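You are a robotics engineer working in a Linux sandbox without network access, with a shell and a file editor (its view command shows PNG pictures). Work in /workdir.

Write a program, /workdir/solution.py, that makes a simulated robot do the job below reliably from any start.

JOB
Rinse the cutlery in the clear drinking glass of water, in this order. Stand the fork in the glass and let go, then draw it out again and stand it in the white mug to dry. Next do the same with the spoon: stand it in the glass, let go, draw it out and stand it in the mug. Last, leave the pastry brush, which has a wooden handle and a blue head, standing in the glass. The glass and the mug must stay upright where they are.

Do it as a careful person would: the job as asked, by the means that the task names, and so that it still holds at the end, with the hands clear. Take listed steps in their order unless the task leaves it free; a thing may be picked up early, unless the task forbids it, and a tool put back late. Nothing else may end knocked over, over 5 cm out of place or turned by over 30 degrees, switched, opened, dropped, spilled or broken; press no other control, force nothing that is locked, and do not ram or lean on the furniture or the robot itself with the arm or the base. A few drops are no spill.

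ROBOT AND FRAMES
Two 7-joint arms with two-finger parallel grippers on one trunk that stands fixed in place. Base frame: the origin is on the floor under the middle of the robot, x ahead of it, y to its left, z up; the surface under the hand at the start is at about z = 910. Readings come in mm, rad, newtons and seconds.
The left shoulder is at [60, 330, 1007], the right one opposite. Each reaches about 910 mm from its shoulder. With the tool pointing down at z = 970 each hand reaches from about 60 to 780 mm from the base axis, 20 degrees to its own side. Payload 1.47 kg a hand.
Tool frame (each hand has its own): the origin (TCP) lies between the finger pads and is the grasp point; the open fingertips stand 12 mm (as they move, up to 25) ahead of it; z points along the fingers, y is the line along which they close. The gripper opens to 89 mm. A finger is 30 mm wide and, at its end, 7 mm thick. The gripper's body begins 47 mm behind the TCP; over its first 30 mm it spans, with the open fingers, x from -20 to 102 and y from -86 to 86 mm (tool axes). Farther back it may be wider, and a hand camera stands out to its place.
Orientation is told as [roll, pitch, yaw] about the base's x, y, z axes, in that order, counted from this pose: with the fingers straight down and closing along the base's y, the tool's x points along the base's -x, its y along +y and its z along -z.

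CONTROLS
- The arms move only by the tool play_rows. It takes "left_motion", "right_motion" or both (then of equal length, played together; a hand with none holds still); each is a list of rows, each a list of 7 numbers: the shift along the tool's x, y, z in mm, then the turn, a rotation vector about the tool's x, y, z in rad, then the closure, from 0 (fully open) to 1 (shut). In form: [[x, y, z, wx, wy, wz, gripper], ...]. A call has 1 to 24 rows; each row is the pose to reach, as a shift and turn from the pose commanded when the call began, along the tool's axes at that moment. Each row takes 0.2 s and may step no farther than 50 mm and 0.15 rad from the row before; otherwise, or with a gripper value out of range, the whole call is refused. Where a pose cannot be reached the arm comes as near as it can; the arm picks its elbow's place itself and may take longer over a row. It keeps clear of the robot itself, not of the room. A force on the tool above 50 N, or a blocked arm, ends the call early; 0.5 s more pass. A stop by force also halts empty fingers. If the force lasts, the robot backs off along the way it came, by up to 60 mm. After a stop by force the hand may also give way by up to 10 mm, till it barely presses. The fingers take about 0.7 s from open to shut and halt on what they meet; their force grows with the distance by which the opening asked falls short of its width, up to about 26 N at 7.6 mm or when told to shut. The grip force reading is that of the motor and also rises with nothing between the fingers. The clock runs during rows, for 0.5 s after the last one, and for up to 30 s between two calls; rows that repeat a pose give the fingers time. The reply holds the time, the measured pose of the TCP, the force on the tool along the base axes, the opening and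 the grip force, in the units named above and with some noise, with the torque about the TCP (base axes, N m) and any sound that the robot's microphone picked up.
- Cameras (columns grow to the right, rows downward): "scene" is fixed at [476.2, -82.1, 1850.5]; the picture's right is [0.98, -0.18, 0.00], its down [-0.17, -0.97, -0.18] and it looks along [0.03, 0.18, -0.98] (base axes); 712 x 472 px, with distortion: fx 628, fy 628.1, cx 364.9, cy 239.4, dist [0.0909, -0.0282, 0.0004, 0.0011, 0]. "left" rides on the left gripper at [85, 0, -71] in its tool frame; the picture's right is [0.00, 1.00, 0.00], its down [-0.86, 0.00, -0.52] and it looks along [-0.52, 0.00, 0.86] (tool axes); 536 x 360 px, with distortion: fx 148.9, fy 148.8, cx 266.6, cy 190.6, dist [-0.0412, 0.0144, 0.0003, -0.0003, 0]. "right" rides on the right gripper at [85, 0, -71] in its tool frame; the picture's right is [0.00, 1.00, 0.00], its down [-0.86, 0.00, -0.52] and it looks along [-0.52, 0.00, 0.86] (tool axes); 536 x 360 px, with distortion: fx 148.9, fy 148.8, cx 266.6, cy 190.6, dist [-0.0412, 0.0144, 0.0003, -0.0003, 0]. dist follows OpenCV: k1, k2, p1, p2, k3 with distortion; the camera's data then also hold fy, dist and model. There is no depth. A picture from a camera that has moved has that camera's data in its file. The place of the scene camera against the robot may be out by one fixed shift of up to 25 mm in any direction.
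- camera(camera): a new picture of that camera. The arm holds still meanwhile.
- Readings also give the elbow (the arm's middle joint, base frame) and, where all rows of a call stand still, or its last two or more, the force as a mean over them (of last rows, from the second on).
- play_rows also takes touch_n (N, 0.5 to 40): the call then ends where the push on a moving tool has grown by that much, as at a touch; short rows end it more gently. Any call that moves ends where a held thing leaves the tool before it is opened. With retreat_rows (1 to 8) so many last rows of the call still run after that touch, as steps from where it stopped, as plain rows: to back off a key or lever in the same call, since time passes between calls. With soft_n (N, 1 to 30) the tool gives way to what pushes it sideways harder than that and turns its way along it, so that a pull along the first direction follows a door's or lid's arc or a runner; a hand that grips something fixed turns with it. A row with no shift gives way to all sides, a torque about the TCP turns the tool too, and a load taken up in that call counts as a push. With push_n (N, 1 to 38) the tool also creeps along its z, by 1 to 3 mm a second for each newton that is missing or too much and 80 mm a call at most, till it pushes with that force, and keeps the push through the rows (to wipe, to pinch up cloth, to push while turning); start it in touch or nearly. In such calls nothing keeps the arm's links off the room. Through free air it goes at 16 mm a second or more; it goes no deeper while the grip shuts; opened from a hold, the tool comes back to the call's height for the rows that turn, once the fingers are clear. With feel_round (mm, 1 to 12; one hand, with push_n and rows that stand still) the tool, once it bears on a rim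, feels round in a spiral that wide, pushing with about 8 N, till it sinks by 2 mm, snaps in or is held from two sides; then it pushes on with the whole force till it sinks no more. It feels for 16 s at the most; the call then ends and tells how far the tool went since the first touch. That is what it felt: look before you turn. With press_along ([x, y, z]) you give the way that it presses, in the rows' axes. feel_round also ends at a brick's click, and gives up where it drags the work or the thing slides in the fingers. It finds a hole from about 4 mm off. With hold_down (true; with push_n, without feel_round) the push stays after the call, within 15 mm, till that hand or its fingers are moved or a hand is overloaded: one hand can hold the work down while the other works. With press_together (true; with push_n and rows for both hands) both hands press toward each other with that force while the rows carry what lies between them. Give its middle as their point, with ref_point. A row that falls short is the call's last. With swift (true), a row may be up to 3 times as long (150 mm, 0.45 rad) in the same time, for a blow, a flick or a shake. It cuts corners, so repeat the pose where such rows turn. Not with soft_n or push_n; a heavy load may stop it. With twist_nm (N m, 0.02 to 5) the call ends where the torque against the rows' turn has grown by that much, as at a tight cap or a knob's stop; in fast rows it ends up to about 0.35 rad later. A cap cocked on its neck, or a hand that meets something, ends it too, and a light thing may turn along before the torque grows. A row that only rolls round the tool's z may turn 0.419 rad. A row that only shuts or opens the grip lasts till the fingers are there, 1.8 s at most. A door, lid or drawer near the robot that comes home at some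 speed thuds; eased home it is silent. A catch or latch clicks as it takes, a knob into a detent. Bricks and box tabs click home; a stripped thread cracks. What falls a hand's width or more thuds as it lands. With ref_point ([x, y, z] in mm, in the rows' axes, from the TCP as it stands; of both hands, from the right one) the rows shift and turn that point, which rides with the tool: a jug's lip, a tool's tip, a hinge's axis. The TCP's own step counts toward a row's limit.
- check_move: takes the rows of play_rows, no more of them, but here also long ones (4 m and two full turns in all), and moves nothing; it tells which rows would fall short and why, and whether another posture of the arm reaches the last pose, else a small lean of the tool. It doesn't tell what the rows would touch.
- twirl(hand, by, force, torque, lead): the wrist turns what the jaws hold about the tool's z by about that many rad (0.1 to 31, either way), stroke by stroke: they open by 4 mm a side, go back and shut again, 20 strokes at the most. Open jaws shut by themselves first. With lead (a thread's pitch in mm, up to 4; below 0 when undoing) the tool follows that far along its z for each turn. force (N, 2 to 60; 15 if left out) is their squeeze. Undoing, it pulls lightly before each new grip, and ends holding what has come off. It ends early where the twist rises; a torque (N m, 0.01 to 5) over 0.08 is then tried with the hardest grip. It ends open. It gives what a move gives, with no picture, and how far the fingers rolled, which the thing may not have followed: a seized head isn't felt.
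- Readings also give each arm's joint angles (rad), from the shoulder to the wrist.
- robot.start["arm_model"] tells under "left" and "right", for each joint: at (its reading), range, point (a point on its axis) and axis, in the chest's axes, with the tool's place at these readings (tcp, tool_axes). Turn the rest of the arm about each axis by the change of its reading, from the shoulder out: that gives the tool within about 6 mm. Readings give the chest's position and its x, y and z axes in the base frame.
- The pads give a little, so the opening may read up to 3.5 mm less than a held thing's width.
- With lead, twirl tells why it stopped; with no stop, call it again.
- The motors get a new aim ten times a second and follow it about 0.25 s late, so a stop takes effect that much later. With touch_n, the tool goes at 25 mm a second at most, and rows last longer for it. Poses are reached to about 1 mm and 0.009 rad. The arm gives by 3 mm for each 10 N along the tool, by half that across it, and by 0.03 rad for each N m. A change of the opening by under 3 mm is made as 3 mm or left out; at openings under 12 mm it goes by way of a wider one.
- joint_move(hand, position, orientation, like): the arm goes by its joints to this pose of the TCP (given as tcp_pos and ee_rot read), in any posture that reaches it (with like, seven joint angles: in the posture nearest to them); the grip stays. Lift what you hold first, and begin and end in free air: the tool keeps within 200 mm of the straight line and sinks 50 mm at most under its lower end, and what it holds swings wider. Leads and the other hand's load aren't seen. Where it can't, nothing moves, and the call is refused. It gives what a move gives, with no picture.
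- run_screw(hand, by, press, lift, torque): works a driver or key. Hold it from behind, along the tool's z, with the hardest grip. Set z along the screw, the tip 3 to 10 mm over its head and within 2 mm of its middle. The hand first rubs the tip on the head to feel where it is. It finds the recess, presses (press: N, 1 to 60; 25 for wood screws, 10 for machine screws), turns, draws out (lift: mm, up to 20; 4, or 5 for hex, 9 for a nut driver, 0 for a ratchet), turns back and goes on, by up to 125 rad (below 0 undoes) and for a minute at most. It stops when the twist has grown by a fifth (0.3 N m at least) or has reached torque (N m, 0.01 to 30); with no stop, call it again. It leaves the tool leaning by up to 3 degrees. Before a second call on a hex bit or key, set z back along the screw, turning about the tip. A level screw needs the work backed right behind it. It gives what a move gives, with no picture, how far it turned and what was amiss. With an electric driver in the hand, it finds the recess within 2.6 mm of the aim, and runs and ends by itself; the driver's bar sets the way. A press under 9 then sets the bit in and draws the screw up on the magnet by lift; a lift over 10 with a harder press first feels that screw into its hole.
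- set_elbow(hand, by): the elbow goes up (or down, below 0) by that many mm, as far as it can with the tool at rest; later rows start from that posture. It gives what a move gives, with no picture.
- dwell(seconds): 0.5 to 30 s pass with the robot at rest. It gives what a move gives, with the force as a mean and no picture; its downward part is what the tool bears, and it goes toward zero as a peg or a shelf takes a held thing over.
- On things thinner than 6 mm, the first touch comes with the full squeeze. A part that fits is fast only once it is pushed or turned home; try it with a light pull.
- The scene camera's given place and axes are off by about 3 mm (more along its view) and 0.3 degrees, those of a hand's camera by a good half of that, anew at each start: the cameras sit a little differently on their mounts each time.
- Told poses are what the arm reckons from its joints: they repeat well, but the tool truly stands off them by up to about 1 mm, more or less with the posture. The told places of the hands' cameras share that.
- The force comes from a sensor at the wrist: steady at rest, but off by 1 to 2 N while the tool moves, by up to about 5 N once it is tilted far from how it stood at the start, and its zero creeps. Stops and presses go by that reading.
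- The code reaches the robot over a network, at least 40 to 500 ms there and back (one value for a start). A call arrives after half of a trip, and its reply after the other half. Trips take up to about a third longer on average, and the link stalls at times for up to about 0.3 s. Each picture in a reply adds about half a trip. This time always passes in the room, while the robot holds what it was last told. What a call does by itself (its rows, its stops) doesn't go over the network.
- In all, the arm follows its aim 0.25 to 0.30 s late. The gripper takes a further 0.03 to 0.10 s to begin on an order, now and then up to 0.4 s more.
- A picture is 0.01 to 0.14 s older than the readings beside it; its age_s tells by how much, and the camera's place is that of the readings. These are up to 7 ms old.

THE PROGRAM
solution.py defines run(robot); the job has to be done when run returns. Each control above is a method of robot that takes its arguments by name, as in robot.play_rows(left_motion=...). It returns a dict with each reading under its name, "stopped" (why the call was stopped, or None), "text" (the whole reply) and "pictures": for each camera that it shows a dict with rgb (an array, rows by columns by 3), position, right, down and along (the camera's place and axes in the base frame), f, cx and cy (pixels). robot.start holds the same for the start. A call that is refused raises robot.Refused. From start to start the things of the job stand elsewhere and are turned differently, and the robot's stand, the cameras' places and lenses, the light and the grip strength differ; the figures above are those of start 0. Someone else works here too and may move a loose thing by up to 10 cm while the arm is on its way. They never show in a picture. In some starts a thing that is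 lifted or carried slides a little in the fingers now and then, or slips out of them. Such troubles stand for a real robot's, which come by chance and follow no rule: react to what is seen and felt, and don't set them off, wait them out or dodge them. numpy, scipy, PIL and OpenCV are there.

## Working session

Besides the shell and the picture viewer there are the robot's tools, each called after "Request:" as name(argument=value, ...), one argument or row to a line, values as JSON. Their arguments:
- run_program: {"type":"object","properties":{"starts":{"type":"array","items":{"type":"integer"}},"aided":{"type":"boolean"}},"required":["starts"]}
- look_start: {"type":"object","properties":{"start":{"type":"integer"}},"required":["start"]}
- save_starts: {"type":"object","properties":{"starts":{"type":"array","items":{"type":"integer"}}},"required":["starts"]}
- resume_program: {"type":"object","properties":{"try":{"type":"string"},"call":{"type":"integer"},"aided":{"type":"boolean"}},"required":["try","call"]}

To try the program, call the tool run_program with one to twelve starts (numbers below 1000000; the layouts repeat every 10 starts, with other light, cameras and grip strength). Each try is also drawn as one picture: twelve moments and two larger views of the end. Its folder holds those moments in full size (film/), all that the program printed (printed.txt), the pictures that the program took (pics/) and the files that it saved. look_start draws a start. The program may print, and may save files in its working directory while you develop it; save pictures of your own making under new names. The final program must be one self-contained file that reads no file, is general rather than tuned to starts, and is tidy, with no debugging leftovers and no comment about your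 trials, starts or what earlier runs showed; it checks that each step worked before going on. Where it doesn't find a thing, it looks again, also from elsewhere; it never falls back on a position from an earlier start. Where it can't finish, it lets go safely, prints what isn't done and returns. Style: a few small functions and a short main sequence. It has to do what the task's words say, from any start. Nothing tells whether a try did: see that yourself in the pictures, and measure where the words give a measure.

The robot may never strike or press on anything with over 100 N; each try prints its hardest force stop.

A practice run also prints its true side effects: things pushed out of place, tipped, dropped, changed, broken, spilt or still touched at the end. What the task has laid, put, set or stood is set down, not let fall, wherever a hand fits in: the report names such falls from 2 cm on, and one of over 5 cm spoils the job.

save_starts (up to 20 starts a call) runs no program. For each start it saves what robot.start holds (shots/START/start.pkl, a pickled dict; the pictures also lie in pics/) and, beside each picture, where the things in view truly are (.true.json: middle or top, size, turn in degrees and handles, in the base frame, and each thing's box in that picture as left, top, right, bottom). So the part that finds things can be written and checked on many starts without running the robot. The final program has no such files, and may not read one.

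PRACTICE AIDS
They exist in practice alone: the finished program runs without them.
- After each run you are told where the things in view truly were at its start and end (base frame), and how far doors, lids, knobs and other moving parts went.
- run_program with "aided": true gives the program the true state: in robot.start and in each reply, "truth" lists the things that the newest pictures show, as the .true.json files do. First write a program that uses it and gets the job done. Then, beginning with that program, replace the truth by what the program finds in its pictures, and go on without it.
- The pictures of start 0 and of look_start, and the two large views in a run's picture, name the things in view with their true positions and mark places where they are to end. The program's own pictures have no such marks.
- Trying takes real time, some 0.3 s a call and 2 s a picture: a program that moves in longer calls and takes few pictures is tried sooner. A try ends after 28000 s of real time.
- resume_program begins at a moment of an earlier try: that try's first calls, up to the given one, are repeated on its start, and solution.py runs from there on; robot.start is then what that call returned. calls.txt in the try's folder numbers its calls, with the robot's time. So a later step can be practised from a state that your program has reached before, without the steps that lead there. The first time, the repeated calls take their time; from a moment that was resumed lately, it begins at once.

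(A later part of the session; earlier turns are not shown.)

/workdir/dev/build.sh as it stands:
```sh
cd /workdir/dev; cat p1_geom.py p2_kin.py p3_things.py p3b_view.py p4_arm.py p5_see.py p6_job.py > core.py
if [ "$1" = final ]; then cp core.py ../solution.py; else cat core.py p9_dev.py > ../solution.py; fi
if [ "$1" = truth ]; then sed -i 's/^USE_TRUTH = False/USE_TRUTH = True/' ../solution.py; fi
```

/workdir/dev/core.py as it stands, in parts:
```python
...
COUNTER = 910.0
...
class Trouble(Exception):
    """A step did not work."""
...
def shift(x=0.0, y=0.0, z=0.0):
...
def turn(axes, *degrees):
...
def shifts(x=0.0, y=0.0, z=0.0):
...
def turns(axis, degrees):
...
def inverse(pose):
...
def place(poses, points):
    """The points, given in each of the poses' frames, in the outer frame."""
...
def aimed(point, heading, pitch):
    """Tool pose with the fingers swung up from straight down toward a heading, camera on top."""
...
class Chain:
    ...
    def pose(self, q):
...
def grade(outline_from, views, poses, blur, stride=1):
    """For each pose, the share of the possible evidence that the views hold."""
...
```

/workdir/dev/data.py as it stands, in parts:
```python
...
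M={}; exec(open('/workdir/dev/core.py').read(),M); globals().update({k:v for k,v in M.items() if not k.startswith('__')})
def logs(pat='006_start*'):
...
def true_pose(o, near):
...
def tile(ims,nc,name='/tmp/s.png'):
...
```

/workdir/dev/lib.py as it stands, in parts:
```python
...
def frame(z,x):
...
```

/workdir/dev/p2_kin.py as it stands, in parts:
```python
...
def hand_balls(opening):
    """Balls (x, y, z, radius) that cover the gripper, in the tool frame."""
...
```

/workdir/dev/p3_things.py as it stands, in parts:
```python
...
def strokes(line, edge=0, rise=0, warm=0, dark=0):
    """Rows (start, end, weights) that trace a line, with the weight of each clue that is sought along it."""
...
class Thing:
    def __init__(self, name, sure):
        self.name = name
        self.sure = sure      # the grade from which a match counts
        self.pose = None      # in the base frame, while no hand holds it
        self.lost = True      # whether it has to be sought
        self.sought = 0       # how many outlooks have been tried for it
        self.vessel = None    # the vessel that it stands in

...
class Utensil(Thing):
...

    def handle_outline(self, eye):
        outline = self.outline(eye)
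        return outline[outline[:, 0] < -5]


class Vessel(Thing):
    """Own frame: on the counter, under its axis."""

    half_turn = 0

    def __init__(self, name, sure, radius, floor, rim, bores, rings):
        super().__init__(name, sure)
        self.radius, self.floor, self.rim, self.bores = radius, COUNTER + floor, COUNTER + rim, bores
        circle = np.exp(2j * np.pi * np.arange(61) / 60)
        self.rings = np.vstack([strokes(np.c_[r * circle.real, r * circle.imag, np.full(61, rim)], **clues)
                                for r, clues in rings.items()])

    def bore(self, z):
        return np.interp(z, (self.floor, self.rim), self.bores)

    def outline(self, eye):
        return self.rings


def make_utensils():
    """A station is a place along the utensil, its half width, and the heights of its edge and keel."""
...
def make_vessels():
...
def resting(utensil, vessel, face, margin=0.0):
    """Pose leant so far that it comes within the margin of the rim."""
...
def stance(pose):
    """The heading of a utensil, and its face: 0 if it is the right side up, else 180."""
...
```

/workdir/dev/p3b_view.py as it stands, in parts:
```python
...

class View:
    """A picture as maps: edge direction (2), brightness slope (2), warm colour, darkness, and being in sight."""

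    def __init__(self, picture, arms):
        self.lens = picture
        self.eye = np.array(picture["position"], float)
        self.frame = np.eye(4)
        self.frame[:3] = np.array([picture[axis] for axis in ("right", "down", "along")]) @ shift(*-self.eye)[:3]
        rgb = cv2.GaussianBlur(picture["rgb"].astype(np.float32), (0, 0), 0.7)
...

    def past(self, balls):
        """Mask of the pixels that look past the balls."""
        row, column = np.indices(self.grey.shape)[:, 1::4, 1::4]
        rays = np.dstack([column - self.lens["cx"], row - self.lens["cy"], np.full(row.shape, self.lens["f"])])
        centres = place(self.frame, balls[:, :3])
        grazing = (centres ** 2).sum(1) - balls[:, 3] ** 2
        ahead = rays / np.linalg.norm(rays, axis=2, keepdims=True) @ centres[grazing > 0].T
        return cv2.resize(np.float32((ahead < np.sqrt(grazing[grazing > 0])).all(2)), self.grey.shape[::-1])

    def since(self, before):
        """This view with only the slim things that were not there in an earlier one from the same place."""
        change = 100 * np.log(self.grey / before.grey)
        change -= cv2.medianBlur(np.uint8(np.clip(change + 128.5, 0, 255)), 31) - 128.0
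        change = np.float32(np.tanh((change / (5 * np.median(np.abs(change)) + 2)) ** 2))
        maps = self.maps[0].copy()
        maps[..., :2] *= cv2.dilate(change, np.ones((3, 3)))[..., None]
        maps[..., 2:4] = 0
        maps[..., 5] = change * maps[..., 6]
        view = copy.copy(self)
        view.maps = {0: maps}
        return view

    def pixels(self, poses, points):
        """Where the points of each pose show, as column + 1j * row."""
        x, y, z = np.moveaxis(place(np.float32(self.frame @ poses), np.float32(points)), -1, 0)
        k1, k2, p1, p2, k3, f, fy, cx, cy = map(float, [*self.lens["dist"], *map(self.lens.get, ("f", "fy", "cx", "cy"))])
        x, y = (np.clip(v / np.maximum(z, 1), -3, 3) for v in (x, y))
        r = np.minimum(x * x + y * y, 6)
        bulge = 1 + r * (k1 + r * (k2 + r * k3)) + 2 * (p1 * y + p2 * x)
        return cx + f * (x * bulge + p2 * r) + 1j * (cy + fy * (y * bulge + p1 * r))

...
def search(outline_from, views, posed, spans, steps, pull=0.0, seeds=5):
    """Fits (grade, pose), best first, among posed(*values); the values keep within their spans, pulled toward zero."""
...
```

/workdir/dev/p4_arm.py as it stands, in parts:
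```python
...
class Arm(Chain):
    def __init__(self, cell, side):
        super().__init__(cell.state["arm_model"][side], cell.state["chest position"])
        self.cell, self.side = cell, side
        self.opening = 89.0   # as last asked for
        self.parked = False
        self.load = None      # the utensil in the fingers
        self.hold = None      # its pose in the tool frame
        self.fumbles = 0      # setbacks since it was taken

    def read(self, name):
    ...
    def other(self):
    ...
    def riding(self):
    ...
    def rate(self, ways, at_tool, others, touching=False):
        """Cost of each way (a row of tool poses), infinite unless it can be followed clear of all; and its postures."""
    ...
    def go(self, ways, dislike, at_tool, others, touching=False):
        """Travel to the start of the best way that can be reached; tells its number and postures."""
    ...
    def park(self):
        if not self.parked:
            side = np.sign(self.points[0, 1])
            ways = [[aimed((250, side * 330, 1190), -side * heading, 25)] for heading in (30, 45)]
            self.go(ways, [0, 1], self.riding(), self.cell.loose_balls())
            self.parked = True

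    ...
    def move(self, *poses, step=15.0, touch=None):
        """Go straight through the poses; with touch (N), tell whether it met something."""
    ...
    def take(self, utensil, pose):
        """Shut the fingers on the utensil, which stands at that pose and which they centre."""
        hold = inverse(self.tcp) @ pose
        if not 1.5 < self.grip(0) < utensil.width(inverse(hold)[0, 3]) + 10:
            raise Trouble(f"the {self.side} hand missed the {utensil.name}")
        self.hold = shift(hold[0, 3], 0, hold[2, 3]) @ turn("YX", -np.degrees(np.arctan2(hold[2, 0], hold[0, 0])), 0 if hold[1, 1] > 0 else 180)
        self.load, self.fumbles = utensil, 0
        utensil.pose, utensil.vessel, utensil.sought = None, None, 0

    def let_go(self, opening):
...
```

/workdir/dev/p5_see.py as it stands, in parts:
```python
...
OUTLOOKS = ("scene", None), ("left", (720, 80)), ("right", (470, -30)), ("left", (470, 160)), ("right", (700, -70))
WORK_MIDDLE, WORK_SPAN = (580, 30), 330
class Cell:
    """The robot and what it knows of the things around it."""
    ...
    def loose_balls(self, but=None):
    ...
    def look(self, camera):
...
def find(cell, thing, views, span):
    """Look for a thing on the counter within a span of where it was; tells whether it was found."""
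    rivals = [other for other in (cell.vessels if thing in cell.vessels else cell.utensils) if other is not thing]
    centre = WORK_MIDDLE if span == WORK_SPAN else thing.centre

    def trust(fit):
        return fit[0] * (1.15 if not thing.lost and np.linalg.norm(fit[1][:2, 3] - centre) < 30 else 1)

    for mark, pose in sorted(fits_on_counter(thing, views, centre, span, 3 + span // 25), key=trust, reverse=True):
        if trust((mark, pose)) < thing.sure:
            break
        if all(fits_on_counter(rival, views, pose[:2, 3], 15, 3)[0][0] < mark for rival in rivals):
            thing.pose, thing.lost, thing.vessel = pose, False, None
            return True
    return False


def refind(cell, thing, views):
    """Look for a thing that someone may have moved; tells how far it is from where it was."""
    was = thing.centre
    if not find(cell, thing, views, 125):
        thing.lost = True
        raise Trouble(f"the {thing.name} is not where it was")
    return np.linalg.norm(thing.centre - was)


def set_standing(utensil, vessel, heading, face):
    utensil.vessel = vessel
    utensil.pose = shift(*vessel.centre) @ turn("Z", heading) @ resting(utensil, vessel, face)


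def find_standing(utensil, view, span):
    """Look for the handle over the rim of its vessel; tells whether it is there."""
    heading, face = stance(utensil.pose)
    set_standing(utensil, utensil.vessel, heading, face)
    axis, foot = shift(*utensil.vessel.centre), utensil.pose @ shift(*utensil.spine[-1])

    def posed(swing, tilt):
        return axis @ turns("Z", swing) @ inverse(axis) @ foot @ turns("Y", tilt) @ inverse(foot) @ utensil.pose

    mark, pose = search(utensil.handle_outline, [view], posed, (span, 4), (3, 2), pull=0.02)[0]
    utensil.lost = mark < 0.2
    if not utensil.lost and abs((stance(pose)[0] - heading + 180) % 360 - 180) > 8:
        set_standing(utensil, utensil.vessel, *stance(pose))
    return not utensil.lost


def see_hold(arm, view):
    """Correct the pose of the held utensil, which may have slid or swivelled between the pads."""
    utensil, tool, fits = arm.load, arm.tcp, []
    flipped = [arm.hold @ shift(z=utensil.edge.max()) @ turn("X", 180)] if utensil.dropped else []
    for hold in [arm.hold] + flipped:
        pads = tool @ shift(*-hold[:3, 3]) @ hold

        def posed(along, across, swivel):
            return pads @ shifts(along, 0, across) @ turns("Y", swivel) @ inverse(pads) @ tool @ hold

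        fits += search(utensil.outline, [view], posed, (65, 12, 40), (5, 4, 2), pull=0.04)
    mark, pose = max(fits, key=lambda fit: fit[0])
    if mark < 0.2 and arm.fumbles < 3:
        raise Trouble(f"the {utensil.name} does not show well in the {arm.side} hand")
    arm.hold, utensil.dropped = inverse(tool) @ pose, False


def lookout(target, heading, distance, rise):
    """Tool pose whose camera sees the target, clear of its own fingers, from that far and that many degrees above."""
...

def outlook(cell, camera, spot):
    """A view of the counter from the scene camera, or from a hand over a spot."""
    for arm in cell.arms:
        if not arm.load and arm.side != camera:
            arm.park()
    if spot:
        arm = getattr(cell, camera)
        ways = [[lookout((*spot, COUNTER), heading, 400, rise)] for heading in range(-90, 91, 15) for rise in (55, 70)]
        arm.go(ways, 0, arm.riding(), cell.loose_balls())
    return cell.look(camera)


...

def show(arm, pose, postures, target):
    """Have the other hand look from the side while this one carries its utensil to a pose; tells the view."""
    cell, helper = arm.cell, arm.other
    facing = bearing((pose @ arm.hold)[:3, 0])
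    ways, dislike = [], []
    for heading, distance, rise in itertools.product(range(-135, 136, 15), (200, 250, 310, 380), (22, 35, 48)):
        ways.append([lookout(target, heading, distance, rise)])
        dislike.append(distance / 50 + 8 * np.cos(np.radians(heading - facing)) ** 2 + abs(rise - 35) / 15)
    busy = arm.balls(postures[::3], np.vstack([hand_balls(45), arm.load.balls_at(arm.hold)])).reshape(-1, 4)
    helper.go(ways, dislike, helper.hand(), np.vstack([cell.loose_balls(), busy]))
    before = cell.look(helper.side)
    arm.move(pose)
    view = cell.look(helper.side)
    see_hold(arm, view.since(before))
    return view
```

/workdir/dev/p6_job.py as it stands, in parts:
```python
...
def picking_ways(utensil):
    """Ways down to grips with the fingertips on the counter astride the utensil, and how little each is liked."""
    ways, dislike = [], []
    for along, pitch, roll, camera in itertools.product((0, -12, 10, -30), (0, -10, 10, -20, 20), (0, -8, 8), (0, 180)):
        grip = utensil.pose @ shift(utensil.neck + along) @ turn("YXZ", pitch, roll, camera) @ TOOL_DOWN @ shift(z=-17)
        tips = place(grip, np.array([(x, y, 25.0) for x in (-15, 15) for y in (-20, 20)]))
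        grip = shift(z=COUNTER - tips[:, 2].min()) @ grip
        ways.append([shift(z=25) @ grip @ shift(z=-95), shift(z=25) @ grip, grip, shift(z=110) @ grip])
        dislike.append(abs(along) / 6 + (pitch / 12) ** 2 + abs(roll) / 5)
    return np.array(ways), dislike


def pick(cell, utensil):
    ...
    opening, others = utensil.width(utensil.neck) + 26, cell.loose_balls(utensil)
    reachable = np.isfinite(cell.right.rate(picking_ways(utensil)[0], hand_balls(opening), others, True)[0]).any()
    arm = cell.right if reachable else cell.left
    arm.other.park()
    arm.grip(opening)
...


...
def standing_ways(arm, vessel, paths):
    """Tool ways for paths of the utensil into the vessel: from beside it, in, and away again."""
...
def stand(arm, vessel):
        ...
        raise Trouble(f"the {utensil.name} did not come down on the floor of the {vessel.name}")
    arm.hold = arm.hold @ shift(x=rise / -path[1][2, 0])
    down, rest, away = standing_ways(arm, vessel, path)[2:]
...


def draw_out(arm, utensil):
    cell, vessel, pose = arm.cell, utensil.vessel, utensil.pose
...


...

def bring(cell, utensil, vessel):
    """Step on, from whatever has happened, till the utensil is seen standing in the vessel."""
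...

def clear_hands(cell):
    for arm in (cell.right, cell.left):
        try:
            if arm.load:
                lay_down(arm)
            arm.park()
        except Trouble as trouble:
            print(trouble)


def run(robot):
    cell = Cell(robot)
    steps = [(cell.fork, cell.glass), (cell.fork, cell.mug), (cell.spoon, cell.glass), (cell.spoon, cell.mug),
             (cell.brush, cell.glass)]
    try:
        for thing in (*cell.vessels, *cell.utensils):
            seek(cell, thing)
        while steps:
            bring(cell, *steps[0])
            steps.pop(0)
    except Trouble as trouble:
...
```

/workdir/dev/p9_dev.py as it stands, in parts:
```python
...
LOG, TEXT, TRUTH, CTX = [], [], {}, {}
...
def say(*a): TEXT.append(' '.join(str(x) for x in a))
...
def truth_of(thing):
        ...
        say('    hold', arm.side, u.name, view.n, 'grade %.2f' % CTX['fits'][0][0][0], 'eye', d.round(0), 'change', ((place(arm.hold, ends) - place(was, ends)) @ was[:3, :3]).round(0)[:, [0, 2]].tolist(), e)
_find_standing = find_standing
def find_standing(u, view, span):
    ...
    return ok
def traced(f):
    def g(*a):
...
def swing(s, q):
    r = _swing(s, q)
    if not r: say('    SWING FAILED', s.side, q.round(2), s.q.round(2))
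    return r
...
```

```bash
cd /workdir/dev; python - <<'E'
import re
s=open('p3b_view.py').read()
a=s.index('class View:'); b=s.index('    def past(')
s=s[:a]+'''def slope_maps(slope, doubt=0.0):
    """Direction and sense of the edges that stand out from the grain and from the doubt."""
    power = (np.abs(slope) ** 2).mean(2)
    power += doubt + 20 * np.quantile(power, 0.3) + 1
    edge, rise = (slope ** 2).mean(2) / power, slope.mean(2) / np.sqrt(power)
    return np.dstack([edge.real, edge.imag, rise.real, rise.imag])


class View:
    """A picture as maps: edge direction (2), brightness slope (2), warm colour, darkness, and being in sight."""

    def __init__(self, picture, arms):
        self.lens = picture
        self.eye = np.array(picture["position"], float)
        self.frame = np.eye(4)
        self.frame[:3] = np.array([picture[axis] for axis in ("right", "down", "along")]) @ shift(*-self.eye)[:3]
        rgb = cv2.GaussianBlur(picture["rgb"].astype(np.float32), (0, 0), 0.7)
        self.grey = rgb.mean(2) + 8
        self.slope = cv2.Scharr(rgb, -1, 1, 0) + 1j * cv2.Scharr(rgb, -1, 0, 1)
        warm = np.log((rgb[..., 0] + 8) / (rgb[..., 2] + 8))
        warm = np.tanh((warm - np.median(warm)) / 0.4)
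        around = cv2.medianBlur(np.uint8(rgb.mean(2)), 61) + 8.0
        dark = np.tanh(np.log(around / self.grey) / 0.25).clip(-0.3)
        maps = np.dstack([slope_maps(self.slope), warm, dark, np.ones_like(dark)])
        self.maps = {0: np.float32(maps * self.past(arms)[..., None])}

'''+s[b:]
a=s.index('    def since('); b=s.index('    def pixels(')
s=s[:a]+'''    def since(self, before):
        """This view with only the edges that were not there in an earlier one from the same place."""
        old = before.slope * np.median(self.grey / before.grey)
        maps = self.maps[0].copy()
        maps[..., :4] = slope_maps(self.slope - old, DOUBT * (np.abs(old) ** 2).mean(2)) * maps[..., 6:]
        view = copy.copy(self)
        view.maps = {0: maps}
        return view

'''+s[b:]
open('p3b_view.py','w').write(s)
s=open('p3_things.py').read()
a=s.index('    def handle_outline('); b=s.index('class Vessel')
s=s[:a]+'''    def bare_outline(self, eye):
        """The outline without the clues that need a light top behind it."""
        outline = self.outline(eye)
        outline[:, [7, 9]] = 0
        return outline[outline[:, 6:].any(1)]

    def handle_outline(self, eye):
        outline = self.bare_outline(eye)
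        return outline[outline[:, 0] < -5]


'''+s[b:]
open('p3_things.py','w').write(s)
E
sh build.sh truth
cat > t20.py <<'E'
from data import *
import sys
def vw(l): return View(l['picture'],l['arms'])
U={u.name:u for u in make_utensils()}
S=[]
for name,L in logs(sys.argv[1]):
    for n,l in enumerate(L):
        for c in l['calls']:
            if c[0]=='hold' and c[1] in l['fresh']: S.append((name,n,U[c[1]],vw(l),vw(L[c[2]]),c[4],c[5],true_pose(l['truth'][c[1]],c[4]@c[5])))
def fit(u,view,tool,hold,outl,pull=0.04):
    pads = tool @ shift(*-hold[:3, 3]) @ hold
    def posed(along, across, swivel):
        return pads @ shifts(along, 0, across) @ turns("Y", swivel) @ inverse(pads) @ tool @ hold
    return search(outl, [view], posed, (65, 12, 40), (5, 4, 2), pull=pull)[0]
rng=np.random.default_rng(0)
for doubt in (1,4):
  for pre in (0,0.8):
    M['DOUBT']=doubt; print('doubt',doubt,'pre',pre)
    for name,n,u,v,b,tool,hold,T in S:
        s=v.since(b)
        if pre: s.maps={0:cv2.GaussianBlur(s.maps[0],(0,0),pre)}
        ends=u.spine[[5,-1]]; out=[]
        for d in (0,1,-1):
            h=turn('Y',12*d)@hold@shift(10*d)
            g,P=fit(u,s,tool,h,u.bare_outline); e=(place(P,ends)-place(T,ends))@T[:3,:3]
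            out.append('%.2f %s'%(g,np.r_[e[1,0],e[:,2]].round(0)))
        # absent: roles swapped far away
        g0=fit(u,s,shift(z=-20)@tool@turn('Y',0),turn('Y',90)@hold,u.bare_outline)[0]
        print(' ',name[-2:],n,u.name,*out,'absent %.2f'%g0)
E
python t20.py '010*'
```

```text
doubt 1 pre 0
  41 8 fork 0.47 [ 1. -2. -2.] 0.47 [ 1. -2. -2.] 0.47 [ 1. -2. -2.] absent 0.12
  41 10 fork 0.50 [ 4. -0. -1.] 0.49 [ 4. -0. -1.] 0.49 [ 3. -1.  0.] absent 0.11
  41 15 fork 0.51 [ 6. -2.  1.] 0.51 [ 6. -2.  2.] 0.51 [ 6. -2.  2.] absent 0.06
  41 24 spoon 0.28 [-1. -3.  1.] 0.27 [-1. -3.  1.] 0.27 [-1. -3.  1.] absent 0.26
  41 26 spoon 0.34 [-0. -3.  1.] 0.33 [-0. -3.  1.] 0.33 [-0. -3.  1.] absent 0.26
  41 28 spoon 0.33 [ 7. -3. -6.] 0.33 [ 7. -3. -6.] 0.29 [-51. -22.   2.] absent 0.20
  41 30 spoon 0.50 [ 1. -3.  1.] 0.50 [-2. -5.  3.] 0.50 [ 1. -2.  1.] absent 0.09
  43 8 fork 0.45 [-1.  1.  4.] 0.45 [-1.  1.  4.] 0.45 [-1.  1.  4.] absent 0.12
  43 10 fork 0.31 [16. -2. -6.] 0.30 [12.  0. -6.] 0.29 [-8. -1. -6.] absent 0.09
  43 12 fork 0.27 [-8. -4. -4.] 0.26 [ 5. -6.  4.] 0.26 [-8. -4. -4.] absent 0.03
  43 14 fork 0.34 [-2. -3. -3.] 0.34 [-3. -3. -3.] 0.34 [-2. -3. -3.] absent 0.03
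  43 16 fork 0.27 [-7. -4. -5.] 0.26 [-7. -4. -5.] 0.27 [-80.  16.  -3.] absent 0.04
  43 23 fork 0.57 [ 2. -4. -2.] 0.57 [ 2. -4. -2.] 0.57 [ 2. -4. -2.] absent 0.05
doubt 1 pre 0.8
  41 8 fork 0.40 [ 2. -2. -3.] 0.40 [ 2. -2. -3.] 0.40 [ 2. -2. -3.] absent 0.08
  41 10 fork 0.44 [ 3. -0. -0.] 0.43 [ 3. -0. -0.] 0.43 [ 3. -1. -0.] absent 0.09
  41 15 fork 0.43 [ 6. -2.  1.] 0.43 [ 6. -2.  1.] 0.43 [ 6. -2.  1.] absent 0.04
  41 24 spoon 0.22 [-1. -5.  2.] 0.21 [-1. -4.  1.] 0.21 [-1. -5.  2.] absent 0.21
  41 26 spoon 0.26 [-0. -4.  0.] 0.25 [-0. -4.  0.] 0.25 [-0. -4.  1.] absent 0.22
  41 28 spoon 0.28 [ 7. -3. -6.] 0.27 [ 7. -3. -6.] 0.24 [-2. -4. -6.] absent 0.18
  41 30 spoon 0.44 [-2. -4.  2.] 0.44 [-1. -4.  2.] 0.44 [-1. -4.  2.] absent 0.07
  43 8 fork 0.41 [-1.  1.  4.] 0.41 [-1.  1.  4.] 0.41 [-1.  1.  4.] absent 0.10
  43 10 fork 0.25 [13.  1. -7.] 0.25 [13.  1. -7.] 0.25 [-81.  17.  -2.] absent 0.07
  43 12 fork 0.23 [ 4. -6.  3.] 0.23 [ 5. -6.  3.] 0.23 [ 4. -6.  3.] absent 0.03
  43 14 fork 0.29 [-1. -4. -3.] 0.29 [-1. -5. -3.] 0.29 [ 1. -5. -2.] absent 0.02
  43 16 fork 0.22 [-8. -2. -6.] 0.22 [-59. -13.   7.] 0.24 [-80.  18.  -4.] absent 0.03
  43 23 fork 0.52 [ 1. -3. -2.] 0.51 [ 1. -4. -2.] 0.51 [ 1. -4. -2.] absent 0.04
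doubt 4 pre 0
  41 8 fork 0.45 [ 1. -2. -2.] 0.45 [ 1. -2. -2.] 0.45 [ 1. -2. -2.] absent 0.12
  41 10 fork 0.43 [ 4. -0. -1.] 0.43 [ 3. -2.  0.] 0.42 [ 3. -1.  0.] absent 0.09
  41 15 fork 0.47 [ 7. -2.  1.] 0.47 [ 7. -2.  1.] 0.46 [ 7. -2.  1.] absent 0.04
  41 24 spoon 0.26 [-1. -3.  1.] 0.25 [-1. -4.  1.] 0.25 [-1. -4.  2.] absent 0.24
  41 26 spoon 0.32 [-0. -3.  1.] 0.32 [-0. -4.  0.] 0.32 [-0. -3.  0.] absent 0.24
  41 28 spoon 0.33 [ 6. -3. -6.] 0.32 [ 6. -3. -5.] 0.30 [ 5. -3. -5.] absent 0.19
  41 30 spoon 0.44 [-1. -3.  2.] 0.44 [-1. -4.  2.] 0.44 [-1. -4.  2.] absent 0.07
  43 8 fork 0.44 [-1.  1.  4.] 0.44 [-1.  1.  4.] 0.44 [-1.  1.  4.] absent 0.10
  43 10 fork 0.27 [15. -0. -6.] 0.26 [15.  0. -6.] 0.27 [14. -2. -6.] absent 0.06
  43 12 fork 0.24 [-8. -4. -4.] 0.25 [-54. -22.  13.] 0.25 [15. -4. -4.] absent 0.03
  43 14 fork 0.29 [-2. -3. -3.] 0.29 [-2. -4. -2.] 0.29 [-2. -4. -3.] absent 0.02
  43 16 fork 0.24 [-8. -3. -5.] 0.23 [-8. -4. -5.] 0.24 [-80.  17.  -3.] absent 0.02
  43 23 fork 0.55 [ 2. -4. -2.] 0.55 [ 2. -4. -2.] 0.55 [ 2. -4. -2.] absent 0.03
doubt 4 pre 0.8
  41 8 fork 0.38 [ 2. -2. -3.] 0.38 [ 2. -2. -2.] 0.38 [ 2. -2. -2.] absent 0.07
  41 10 fork 0.37 [ 3. -0. -0.] 0.37 [ 3. -0. -0.] 0.37 [ 3. -1. -0.] absent 0.08
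  41 15 fork 0.39 [ 6. -2.  1.] 0.39 [ 6. -2.  1.] 0.39 [ 6. -2.  1.] absent 0.02
  41 24 spoon 0.21 [-1. -5.  2.] 0.20 [-1. -4.  1.] 0.20 [-1. -5.  1.] absent 0.20
  41 26 spoon 0.25 [ 0. -4.  0.] 0.24 [ 0. -3.  0.] 0.24 [-0. -4.  0.] absent 0.19
  41 28 spoon 0.27 [ 7. -3. -6.] 0.27 [ 7. -3. -6.] 0.25 [ 5. -3. -5.] absent 0.16
  41 30 spoon 0.39 [-2. -3.  2.] 0.39 [-2. -3.  2.] 0.39 [-2. -3.  2.] absent 0.06
  43 8 fork 0.39 [-1.  1.  4.] 0.39 [-1.  1.  4.] 0.39 [-1.  1.  4.] absent 0.08
  43 10 fork 0.23 [14.  0. -6.] 0.22 [15.  1. -7.] 0.22 [-9. -1. -5.] absent 0.04
  43 12 fork 0.21 [ 5. -6.  3.] 0.21 [-53. -22.  12.] 0.21 [-84.  17.  -3.] absent 0.02
  43 14 fork 0.25 [-6. -1. -5.] 0.25 [-2. -4. -3.] 0.25 [-6. -1. -5.] absent 0.02
  43 16 fork 0.20 [-8. -2. -6.] 0.20 [-59. -14.   7.] 0.21 [-80.  17.  -4.] absent 0.02
  43 23 fork 0.49 [ 1. -3. -2.] 0.49 [ 1. -3. -2.] 0.49 [ 1. -4. -2.] absent 0.02
```

```bash
cd /workdir/dev; python - <<'E'
s=open('p3b_view.py').read()
a=s.index('    def since('); b=s.index('    def pixels(')
s=s[:a]+'''    def since(self, before):
        """This view with only what was not there in an earlier one from the same place; change takes the place of darkness."""
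        gain = np.median(self.grey / before.grey)
        old = (np.abs(gain * before.slope) ** 2).mean(2)
        change = self.grey - gain * before.grey
        change = (change - cv2.medianBlur(np.uint8(np.clip(2 * change + 128.5, 0, 255)), MED) / 2 + 64) ** 2
        maps = self.maps[0].copy()
        maps[..., :4] = slope_maps(self.slope - gain * before.slope, DOUBT * old)
        maps[..., 5] = change / (change + old / OLD + NOISE * np.median(change) + FLOOR)
        maps[..., :6] *= maps[..., 6:]
        view = copy.copy(self)
        view.maps = {0: maps}
        return view

'''+s[b:]
open('p3b_view.py','w').write(s)
s=open('p3_things.py').read()
a=s.index('    def bare_outline('); b=s.index('    def handle_outline')
s=s[:a]+'''    def bare_outline(self, eye):
        """The outline without the clues that need a light top behind it."""
        outline = self.outline(eye)
        outline[:, [7, 9]] = 0
        return np.vstack([outline[outline[:, 6:].any(1)], strokes(self.spine, dark=SPINE)])

'''+s[b:]
open('p3_things.py','w').write(s)
E
sh build.sh truth
cat > t20.py <<'E'
from data import *
import sys
def vw(l): return View(l['picture'],l['arms'])
U={u.name:u for u in make_utensils()}
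S=[]
for name,L in logs(sys.argv[1]):
    for n,l in enumerate(L):
        for c in l['calls']:
            if c[0]=='hold' and c[1] in l['fresh']: S.append((name,n,U[c[1]],vw(l),vw(L[c[2]]),c[4],c[5],true_pose(l['truth'][c[1]],c[4]@c[5])))
def fit(u,view,tool,hold,outl,pull):
    pads = tool @ shift(*-hold[:3, 3]) @ hold
    def posed(along, across, swivel):
        return pads @ shifts(along, 0, across) @ turns("Y", swivel) @ inverse(pads) @ tool @ hold
    return search(outl, [view], posed, (65, 12, 40), (5, 4, 2), pull=pull)[0]
base=dict(DOUBT=1,MED=21,OLD=4000,NOISE=20,FLOOR=9,SPINE=3,PULL=0.1)
for var in eval(sys.argv[2]):
    M.update(base); M.update(var); E=[];G=[];A=[]
    for name,n,u,v,b,tool,hold,T in S:
        s=v.since(b)
        ends=u.spine[[5,-1]]; out=[]
        for d in (0,1,-1):
            h=turn('Y',12*d)@hold@shift(10*d)
            g,P=fit(u,s,tool,h,u.bare_outline,M['PULL']); e=(place(P,ends)-place(T,ends))@T[:3,:3]
            out.append('%.2f %s'%(g,np.r_[e[1,0],e[:,2]].round(0))); E.append(np.r_[e[1,0],e[:,2]]); G.append(g)
        g0=fit(u,s,shift(z=-20)@tool@turn('Y',0),turn('Y',90)@hold,u.bare_outline,M['PULL'])[0]; A.append(g0)
        if len(sys.argv)>3: print(' ',name[-2:],n,u.name,*out,'absent %.2f'%g0)
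    E=np.abs(E); print(var,'med',np.median(E,0),'p90',np.quantile(E,.9,0),'max',E.max(0),'grade',np.quantile(G,[0,.1,.5]),'absent',np.quantile(A,[.5,.9,1]))
E
python t20.py '010*' '[{}]' v; python t20.py '010*' '[dict(SPINE=1.5),dict(SPINE=6),dict(FLOOR=36),dict(FLOOR=2),dict(OLD=1000),dict(OLD=16000),dict(MED=11),dict(DOUBT=.3)]'
```

```text
  41 8 fork 0.57 [ 1. -1. -2.] 0.57 [ 1. -2. -1.] 0.57 [ 1. -2. -1.] absent 0.08
  41 10 fork 0.59 [ 2. -1. -0.] 0.59 [ 3. -1.  0.] 0.58 [ 3. -2.  1.] absent 0.16
  41 15 fork 0.61 [ 7. -2.  2.] 0.60 [ 6. -2.  2.] 0.59 [ 6. -3.  2.] absent 0.10
  41 24 spoon 0.39 [-1. -8.  3.] 0.38 [17. -1. -7.] 0.37 [-1. -8.  3.] absent 0.15
  41 26 spoon 0.42 [-0. -6.  1.] 0.40 [-0. -6.  1.] 0.41 [-1. -6.  1.] absent 0.16
  41 28 spoon 0.53 [ 7. -3. -6.] 0.52 [ 7. -3. -6.] 0.49 [ 6. -3. -5.] absent 0.17
  41 30 spoon 0.60 [ 2. -2.  1.] 0.59 [ 2. -3.  1.] 0.60 [ 2. -2.  0.] absent 0.11
  43 8 fork 0.58 [-1.  1.  4.] 0.57 [-1.  1.  4.] 0.57 [-1.  1.  4.] absent 0.18
  43 10 fork 0.42 [14.  1. -6.] 0.41 [14.  1. -7.] 0.39 [13.  1. -7.] absent 0.09
  43 12 fork 0.41 [ 4. -5.  2.] 0.41 [ 4. -5.  2.] 0.40 [ 4. -6.  3.] absent 0.07
  43 14 fork 0.45 [ 1. -3. -2.] 0.45 [ 0. -3. -2.] 0.45 [-2. -3. -3.] absent 0.06
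  43 16 fork 0.39 [-7. -2. -5.] 0.38 [ 5. -3. -1.] 0.38 [-7. -2. -5.] absent 0.08
  43 23 fork 0.67 [ 3. -3. -2.] 0.66 [ 2. -3. -2.] 0.66 [ 2. -3. -2.] absent 0.12
{} med [2.47 2.55 2.27] p90 [8.06 5.76 6.13] max [16.59  7.58  7.05] grade [0.37 0.39 0.52] absent [0.11 0.16 0.18]
{'SPINE': 1.5} med [2.51 2.64 2.34] p90 [7.26 5.54 5.94] max [16.67  7.61  7.39] grade [0.33 0.34 0.44] absent [0.08 0.11 0.12]
{'SPINE': 6} med [2.53 2.64 1.94] p90 [6.82 5.58 6.31] max [16.74  7.81  7.15] grade [0.42 0.45 0.61] absent [0.17 0.23 0.24]
{'FLOOR': 36} med [2.54 2.58 2.18] p90 [6.93 5.57 5.97] max [16.67  7.78  7.17] grade [0.35 0.36 0.51] absent [0.09 0.15 0.16]
{'FLOOR': 2} med [2.47 2.55 2.15] p90 [8.06 5.57 6.11] max [16.59  7.58  7.05] grade [0.38 0.4  0.52] absent [0.12 0.17 0.19]
{'OLD': 1000} med [2.41 2.6  2.24] p90 [6.81 5.47 5.98] max [16.59  7.66  7.05] grade [0.37 0.38 0.52] absent [0.1  0.16 0.16]
{'OLD': 16000} med [2.73 2.43 2.27] p90 [8.06 5.63 6.12] max [16.59  7.78  7.05] grade [0.38 0.39 0.52] absent [0.12 0.17 0.18]
{'MED': 11} med [2.8  2.61 2.41] p90 [8.4  5.93 6.34] max [16.64  7.4   7.11] grade [0.35 0.38 0.5 ] absent [0.09 0.15 0.16]
{'DOUBT': 0.3} med [2.69 2.66 2.56] p90 [7.15 5.55 6.01] max [16.59  7.58  7.05] grade [0.38 0.39 0.52] absent [0.11 0.17 0.17]
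```

```bash
cd /workdir/dev; sed -i 's/, MED)/, 21)/; s/DOUBT \* old/old/; s#old / OLD + NOISE \* np.median(change) + FLOOR#old / 1000 + 20 * (np.median(change) + 1)#' p3b_view.py; sed -i 's/dark=SPINE/dark=3/' p3_things.py; sh build.sh truth
cat > t21.py <<'E'
from data import *
import sys
def vw(l): return View(l['picture'],l['arms'])
U={u.name:u for u in make_utensils()}; V={v.name:v for v in make_vessels()}
def fit(u,view,centre,pose,span):
    axis, foot = shift(*centre), pose @ shift(*u.spine[-1])
    def posed(swing, tilt):
        return axis @ turns("Z", swing) @ inverse(axis) @ foot @ turns("Y", tilt) @ inverse(foot) @ pose
    return search(u.handle_outline, [view], posed, (span, 4), (3, 2), pull=0.02)[0]
for name,L in logs(sys.argv[1]):
    for n,l in enumerate(L):
        for c in l['calls']:
            if c[0]=='standing':
                u=U[c[1]]; v=vw(l); s=v if c[2] is None else v.since(vw(L[c[2]]))
                ves=V[c[3]]; ves.pose=shift(*c[4],910); set_standing(u,ves,*stance(c[5]))
                g,P=fit(u,s,c[4],u.pose,c[6]); h=stance(u.pose)[0]
                A=[]
                for d in (90,180,270):
                    A.append(fit(u,s,c[4],shift(*c[4])@turn('Z',d)@shift(*-c[4])@u.pose,35)[0])
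                print(name[-2:],n,u.name,c[3],'since' if c[2] is not None else 'plain','%.2f'%g,'swing %.0f'%((stance(P)[0]-h+180)%360-180),'absent',np.array(A))
E
python t21.py '010*'
```

```text
41 12 fork glass since 0.60 swing -4 absent [0.27 0.22 0.39]
41 17 fork mug since 0.63 swing 2 absent [0.43 0.04 0.2 ]
41 32 spoon glass since 0.45 swing 4 absent [0.37 0.18 0.3 ]
41 34 spoon glass plain 0.51 swing -1 absent [0.23 0.15 0.03]
41 35 spoon glass plain 0.54 swing 94 absent [0.54 0.07 0.25]
41 36 spoon glass plain 0.59 swing -18 absent [0.06 0.29 0.16]
43 18 fork glass since 0.52 swing 13 absent [0.19 0.13 0.24]
43 21 fork glass plain 0.67 swing 0 absent [ 0.23 -0.03  0.1 ]
43 25 fork mug since 0.50 swing -4 absent [0.19 0.01 0.39]
43 28 fork mug plain 0.59 swing -83 absent [0.14 0.28 0.59]
43 29 fork mug plain 0.56 swing 1 absent [0.38 0.04 0.09]
```

```bash
cd /workdir/dev; cat > t22.py <<'E'
from data import *
import sys
def vw(l): return View(l['picture'],l['arms'])
U={u.name:u for u in make_utensils()}; V={v.name:v for v in make_vessels()}
ims=[]
for name,L in logs(sys.argv[1]):
    for n,l in enumerate(L):
        for c in l['calls']:
            if c[0]=='standing' and c[2] is not None:
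                u=U[c[1]]; s=vw(l).since(vw(L[c[2]])); own=vw(L[n+1])
                ves=V[c[3]]; ves.pose=shift(*c[4],910); set_standing(u,ves,*stance(c[5]))
                sw=np.arange(-40,41,5.); P=shift(*c[4])@turns('Z',sw)@shift(*-c[4])@u.pose
                print(name[-2:],n,u.name,c[3])
                for vs in ([s],[own],[s,own]): print('    ',(100*grade(u.handle_outline,vs,P,1.2)).round(0).astype(int))
                p=own.pixels(u.pose[None],u.spine[[20]])[0,0]; x,y=int(p.real),int(p.imag)
                ims.append(cv2.resize(L[n+1]['picture']['rgb'][max(y-70,0):y+70,x-70:x+70],None,fx=3,fy=3,interpolation=cv2.INTER_CUBIC))
tile(ims,5)
E
python t22.py '010*'
```

```text
41 12 fork glass
     [ 9  9  9  8  5  6 13 21 54 38 13  7  5  3  3  2  1]
     [11 14 17 21 28 32 33 26 24 30 34 15  7  3  2 -4 -2]
     [10 11 12 12 12 12 17 22 51 36 18  9  6  3  3  0  0]
41 17 fork mug
     [ 3  2  4  1  3 10 24 26 58 58 31 18 13 12 12 13 13]
     [ 7  7  6  7  9  9 13  2  7  6 16 14 14 10  7  2  0]
     [ 5  4  5  3  5 10 21 22 50 48 27 17 14 11  9  7  5]
41 32 spoon glass
     [34 32 30 21 18 12 19 17 33 39 20  8  5  5  6  3  5]
     [ 9 13 17 22 30 39 34 34 26 25 28 27 19 12 15 20 25]
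     [22 23 25 22 22 20 23 20 32 37 22 14 10  8 10 10 14]
43 18 fork glass
     [ 5  5  4  5  7 10 16 21 24 40 50 45 32 22 13  8 13]
     [ 9 14 20 23 20 14 22 11 26 18 32 18 13 12  9  3  2]
     [ 7 10 12 13 12 11 18 19 25 35 44 34 23 17 10  5  5]
43 25 fork mug
     [ 4  6 11 20 30 39 44 47 46 40 34 18 16  9  7  3  3]
     [  1   0  -1  -2  -4 -10 -10 -12  -8   2  18  18  26  24  28  36  37]
     [ 2  3  5 10 16 21 27 32 34 29 28 18 22 19 22 28 30]
```

View /tmp/s.png

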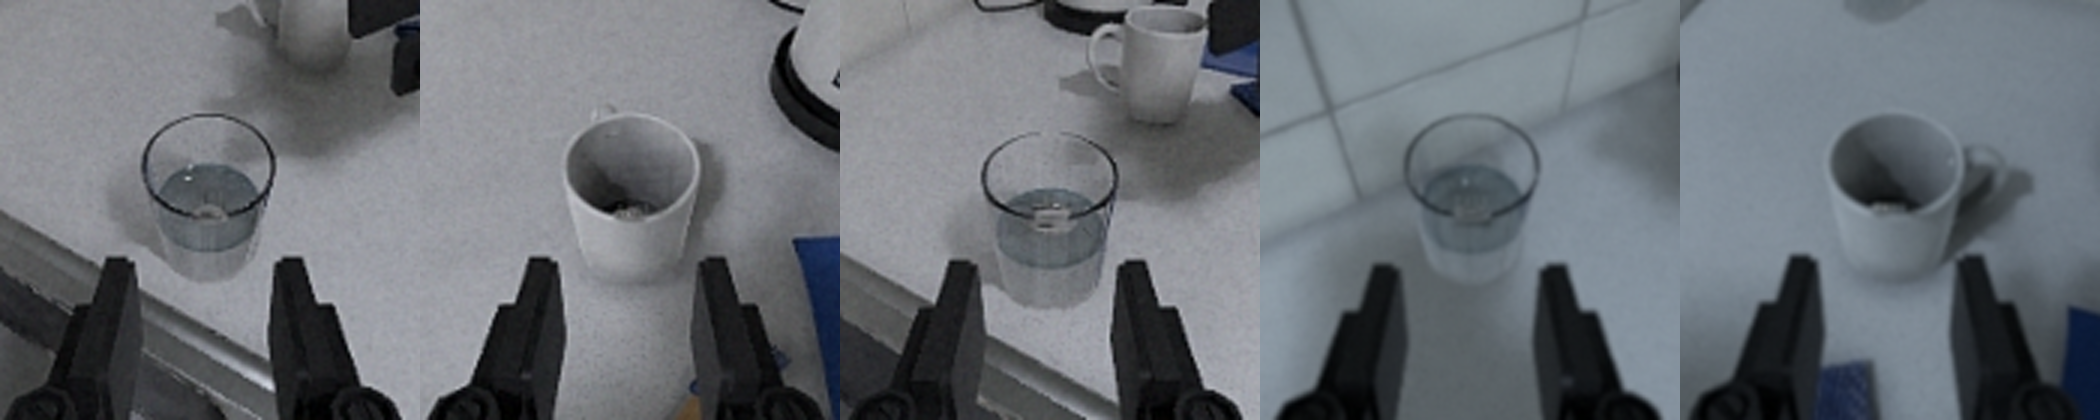

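```bash
cd /workdir/dev; python - <<'E'
def sub(f,a,b,n=1):
    s=open(f).read(); assert s.count(a)>=1,(f,a); open(f,'w').write(s.replace(a,b) if n==0 else s.replace(a,b,n))
def block(f,a,b,new):
    s=open(f).read(); i=s.index(a); j=s.index(b,i) if b else len(s); open(f,'w').write(s[:i]+new+s[j:])
sub('p2_kin.py','''.T
        self.points''','''.T
        self.low[1] = max(self.low[1], -1.15)   # keeps the elbow from going far behind the back
        self.points''')
sub('p4_arm.py','aimed((250, side','aimed((310, side')
sub('p3_things.py','''        self.vessel = None ''','''        self.ruled_out = []   # places where it was not
        self.vessel = None ''')
sub('p4_arm.py','utensil.pose, utensil.vessel, utensil.sought = None, None, 0','utensil.pose, utensil.vessel, utensil.sought, utensil.ruled_out = None, None, 0, []')
block('p5_see.py','    def trust(fit):','    for mark, pose in','''    def trust(fit):
        expected, refuted = (any(np.linalg.norm(fit[1][:2, 3] - spot) < 30 for spot in spots)
                             for spots in ([] if thing.lost else [centre], thing.ruled_out))
        return fit[0] * (1.15 if expected else 0.8 if refuted else 1)

''')
block('p5_see.py','def refind(','def set_standing','''def rule_out(thing, why):
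    thing.lost = True
    thing.ruled_out.append(thing.centre)
    raise Trouble(f"the {thing.name} is {why}")


def refind(cell, thing, views):
    """Look for a thing that someone may have moved; tells how far it is from where it was."""
    was = thing.centre
    if not find(cell, thing, views, 125):
        rule_out(thing, "not where it was")
    return np.linalg.norm(thing.centre - was)


''')
block('p5_see.py','def find_standing(','def see_hold','''def fit_standing(utensil, vessel, views, heading, face, span):
    """Grade and heading of the best match for the handle over the vessel's rim."""
    rest = resting(utensil, vessel, face)
    foot = rest @ shift(*utensil.spine[-1])

    def posed(swing, tilt):
        return shift(*vessel.centre) @ turns("Z", heading + swing) @ foot @ turns("Y", tilt) @ inverse(foot) @ rest

    mark, pose = search(utensil.handle_outline, views, posed, (span, 4), (3, 2), pull=0.02)[0]
    return mark, stance(pose)[0]


''')
sub('p5_see.py','search(utensil.outline, [view], posed, (65, 12, 40), (5, 4, 2), pull=0.04)','search(utensil.bare_outline, [view], posed, (65, 12, 40), (5, 4, 2), pull=0.1)')
sub('p5_see.py','mark < 0.2 and','mark < 0.28 and')
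block('p5_see.py','def outlook(','def show(','''def outlook(cell, camera, spot, distance=400):
    """A view of the counter from the scene camera, or from a hand over a spot."""
    for arm in cell.arms:
        if arm.side != camera:
            arm.park()
    if spot is not None:
        arm = getattr(cell, camera)
        headings = -arm.outward * np.arange(-45, 91, 15).repeat(2)
        ways = [[lookout((*spot, COUNTER + 40), heading, distance, rise)] for heading, rise in zip(headings, itertools.cycle((55, 70)))]
        arm.go(ways, abs(headings + 45 * arm.outward) / 30, arm.riding(), cell.loose_balls())
    return cell.look(camera)


def seek_in(cell, utensil, vessel):
    """Look from two sides for the utensil in a vessel; tells whether it stands there."""
    views = [outlook(cell, arm.side, vessel.centre, 330) for arm in cell.arms]
    refind(cell, vessel, views)
    heading, face = stance(utensil.pose) if utensil.vessel else (0, 0)
    mark, heading = fit_standing(utensil, vessel, views, heading, face, 180)
    taken = [stance(other.pose)[0] for other in cell.utensils if other.vessel is vessel and other is not utensil]
    utensil.lost = mark < 0.38 or any(np.cos(np.radians(heading - other)) > 0.95 for other in taken)
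    utensil.vessel = None
    if not utensil.lost:
        set_standing(utensil, vessel, heading, face)
    return not utensil.lost


def seek(cell, thing):
    """Look for a thing from one outlook after the other, and for a utensil in the vessels too."""
    if thing.vessel and seek_in(cell, thing, thing.vessel):
        return
    for _ in OUTLOOKS:
        thing.sought += 1
        if find(cell, thing, [outlook(cell, *OUTLOOKS[(thing.sought - 1) % len(OUTLOOKS)])], WORK_SPAN):
            return
    if thing in cell.vessels or not any(seek_in(cell, thing, vessel) for vessel in cell.vessels):
        raise Trouble(f"the {thing.name} is not to be seen")


''')
sub('p5_see.py','8 * np.cos(np.radians(heading - facing)) ** 2','16 * (abs(np.cos(np.radians(heading - facing))) - 0.4) ** 2')
sub('p4_arm.py','''        self.cell, self.side = cell, side
''','''        self.cell, self.side, self.outward = cell, side, 1 if side == "left" else -1
''')
block('p4_arm.py','            side = np.sign','            self.go(ways','''            ways = [[aimed((310, self.outward * 330, 1190), -self.outward * heading, 25)] for heading in (30, 45)]
''')
block('p6_job.py','    reachable = ','    arm.other.park()','''    ways = picking_ways(utensil)[0]
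    able = [arm for arm in (cell.right, cell.left) if np.isfinite(arm.rate(ways, hand_balls(opening), others, True)[0]).any()]
    arm = able[0] if able else rule_out(utensil, "out of reach")
''')
sub('p6_job.py','(0, -12, 10, -30)','(0, -12, 10, -30, -70)')
block('p6_job.py','    arm.hold = arm.hold @ shift(x=rise','def draw_out','''    if refind(cell, vessel, [cell.look(side.side) for side in cell.arms]) > 15:
        raise Trouble(f"the {vessel.name} stands elsewhere")
    arm.hold = arm.hold @ shift(x=rise / -path[1][2, 0])
    down, rest, away = standing_ways(arm, vessel, path)[2:]
    arm.move(shift(z=1.5) @ down, rest, step=6)
    set_standing(utensil, vessel, *stance(path[2]))
    arm.let_go(36)
    arm.move(away)
    view = cell.look(arm.other.side)
    utensil.lost = (refind(cell, vessel, [view, cell.look(arm.side)]) > 15
                    or fit_standing(utensil, vessel, [view.since(before)], *stance(path[2]), 20)[0] < 0.33)
    if utensil.lost:
        raise Trouble(f"the {utensil.name} does not show in the {vessel.name}")


''')
block('p6_job.py','def bring(','def clear_hands','''def attempt(cell, step, *arguments):
    """Run a step; tells whether it worked."""
    try:
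        step(*arguments)
    except (Trouble, cell.robot.Refused) as trouble:
        print(trouble)
        return False
    return True


def bring(cell, utensil, vessel):
    """Step on, from whatever has happened, till the utensil is seen standing in the vessel; tells whether it is."""
    cell.setbacks = 0
    while utensil.lost or utensil.vessel is not vessel:
        if cell.setbacks > 10:
            return False
        if not attempt(cell, next_step, cell, utensil, vessel):
            cell.setbacks += 1
            for arm in cell.arms:
                arm.fumbles += 1
                attempt(cell, withdraw, arm)
    return True


''')
block('p6_job.py','def clear_hands',None,'''def clear_hands(cell):
    for arm in (cell.right, cell.left):
        if arm.load:
            attempt(cell, lay_down, arm)
        attempt(cell, arm.park)


def run(robot):
    cell = Cell(robot)
    steps = [(cell.fork, cell.glass), (cell.fork, cell.mug),
             (cell.spoon, cell.glass), (cell.spoon, cell.mug),
             (cell.brush, cell.glass)]
    for thing in (*cell.vessels, *cell.utensils):
        attempt(cell, seek, cell, thing)
    while steps and bring(cell, *steps[0]):
        steps.pop(0)
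    clear_hands(cell)
    for utensil, vessel in steps:
        print(f"not done: {utensil.name} into {vessel.name}")
''')
block('p9_dev.py','_find_standing = ','def traced','''_fit_standing = fit_standing
def fit_standing(u, vessel, views, heading, face, span):
    LOG[views[0].n]['calls'].append(('standing', u.name, getattr(views[0], 'before', None), vessel.name, vessel.centre, u.pose, span, [v.n for v in views]))
    r = _fit_standing(u, vessel, views, heading, face, span); tr = truth_of(u); e = ''
    if tr and u.pose is not None:
        T = true_pose(tr, u.pose); e = ((place(u.pose, u.spine[[5]]) - place(T, u.spine[[5]])) @ T[:3, :3]).round(0), round(stance(T)[0])
    say('    standing', u.name, views[0].n, span, 'grade %.2f' % r[0], 'heading %.0f -> %.0f' % (heading, r[1]), 'err', e)
    return r
''')
sub('p9_dev.py',"    if not r: say('    SWING FAILED'","    if not r or np.abs(s.q - q).max() > 0.25: say('    SWING FAILED' if not r else '    SWING OFF'")
E
sh build.sh; cat fake.py | head -70
```

```text
# kinematic stand-in for the robot, to check the planning offline
import sys,time,json,pickle,numpy as np,os
from common import load
src=open('/workdir/solution.py').read(); M={}; exec(src,M)
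class Fake:
    class Refused(Exception): pass
    def __init__(s,i):
        s.start,t=load(i); s.truth=list(t.values()); s.C={h:M['Chain'](s.start['arm_model'][h],s.start['chest position']) for h in('left','right')}
        s.q={h:np.array(s.start[h+'_joint angles']) for h in s.C}; s.w={h:89 for h in s.C}; s.n=0
    def st(s,stop=None):
        r={'stopped':stop,'clock':0,'truth':s.truth,'pictures':s.start['pictures']}; s.n+=1
        for h in s.C:
            T=s.C[h].pose(s.q[h]); r[h+'_tcp_pos']=T[:3,3].round(1); r[h+'_ee_rot']=M['Rotation'].from_matrix((T@M['TOOL_DOWN'])[:3,:3]).as_euler('xyz'); r[h+'_joint angles']=s.q[h]; r[h+'_gripper_width']=max(s.w[h],9); r[h+'_force']=np.zeros(3)
        return r
    def camera(s,camera): return s.st()
    def joint_move(s,hand,position,orientation,like): s.q[hand]=np.array(like); return s.st()
    def play_rows(s,left_motion=None,right_motion=None,touch_n=None):
        h='left' if left_motion else 'right'; rows=np.array(left_motion or right_motion); T=s.C[h].pose(s.q[h]); hit=touch_n and touch_n<4
        assert np.linalg.norm(np.diff(np.vstack([np.zeros(3),rows[:,3:6]]),axis=0),axis=1).max()<0.15
        for r in rows[:len(rows)*2//3 if hit else None]:
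            D=M['shift'](*r[:3]); D[:3,:3]=M['Rotation'].from_rotvec(r[3:6]).as_matrix(); s.q[h]=s.C[h].solve((T@D)[None],s.q[h][None],8)[0][0]; s.w[h]=89*(1-r[6])
        return s.st('as much as was asked' if hit else None)
def find(cell,thing,views,span):
    if thing.pose is None or thing.lost:
        t=M['truth_of'](thing)
        thing.pose=M['shift'](*t,910) if isinstance(thing,M['Vessel']) else M['shift'](*t['centre'][:2],910)@M['turn']('Z',t['yaw'])
        if JIT: thing.pose=M['shift'](*JIT(thing))@thing.pose
    thing.lost=False; return True
JIT=None
M['find']=find; M['see_hold']=lambda a,v:0; M['find_standing']=lambda *a:True
class V:
    def __init__(s,*a):pass
    def since(s,b): return s
M['View']=V
if __name__=='__main__':
  os.chdir('/tmp')
  for i in map(int,sys.argv[1:]):
    t=time.time(); f=Fake(i); print('== start',i); M['TEXT'].clear(); M['LOG'].clear(); M['TRUTH'].clear(); M['run'](f); print('calls',f.n,'cpu',round(time.time()-t,1),'no route',sum('NO ROUTE' in l for l in M['TEXT']))
    os.system(f'cp debug.txt debug{i}.txt')
```

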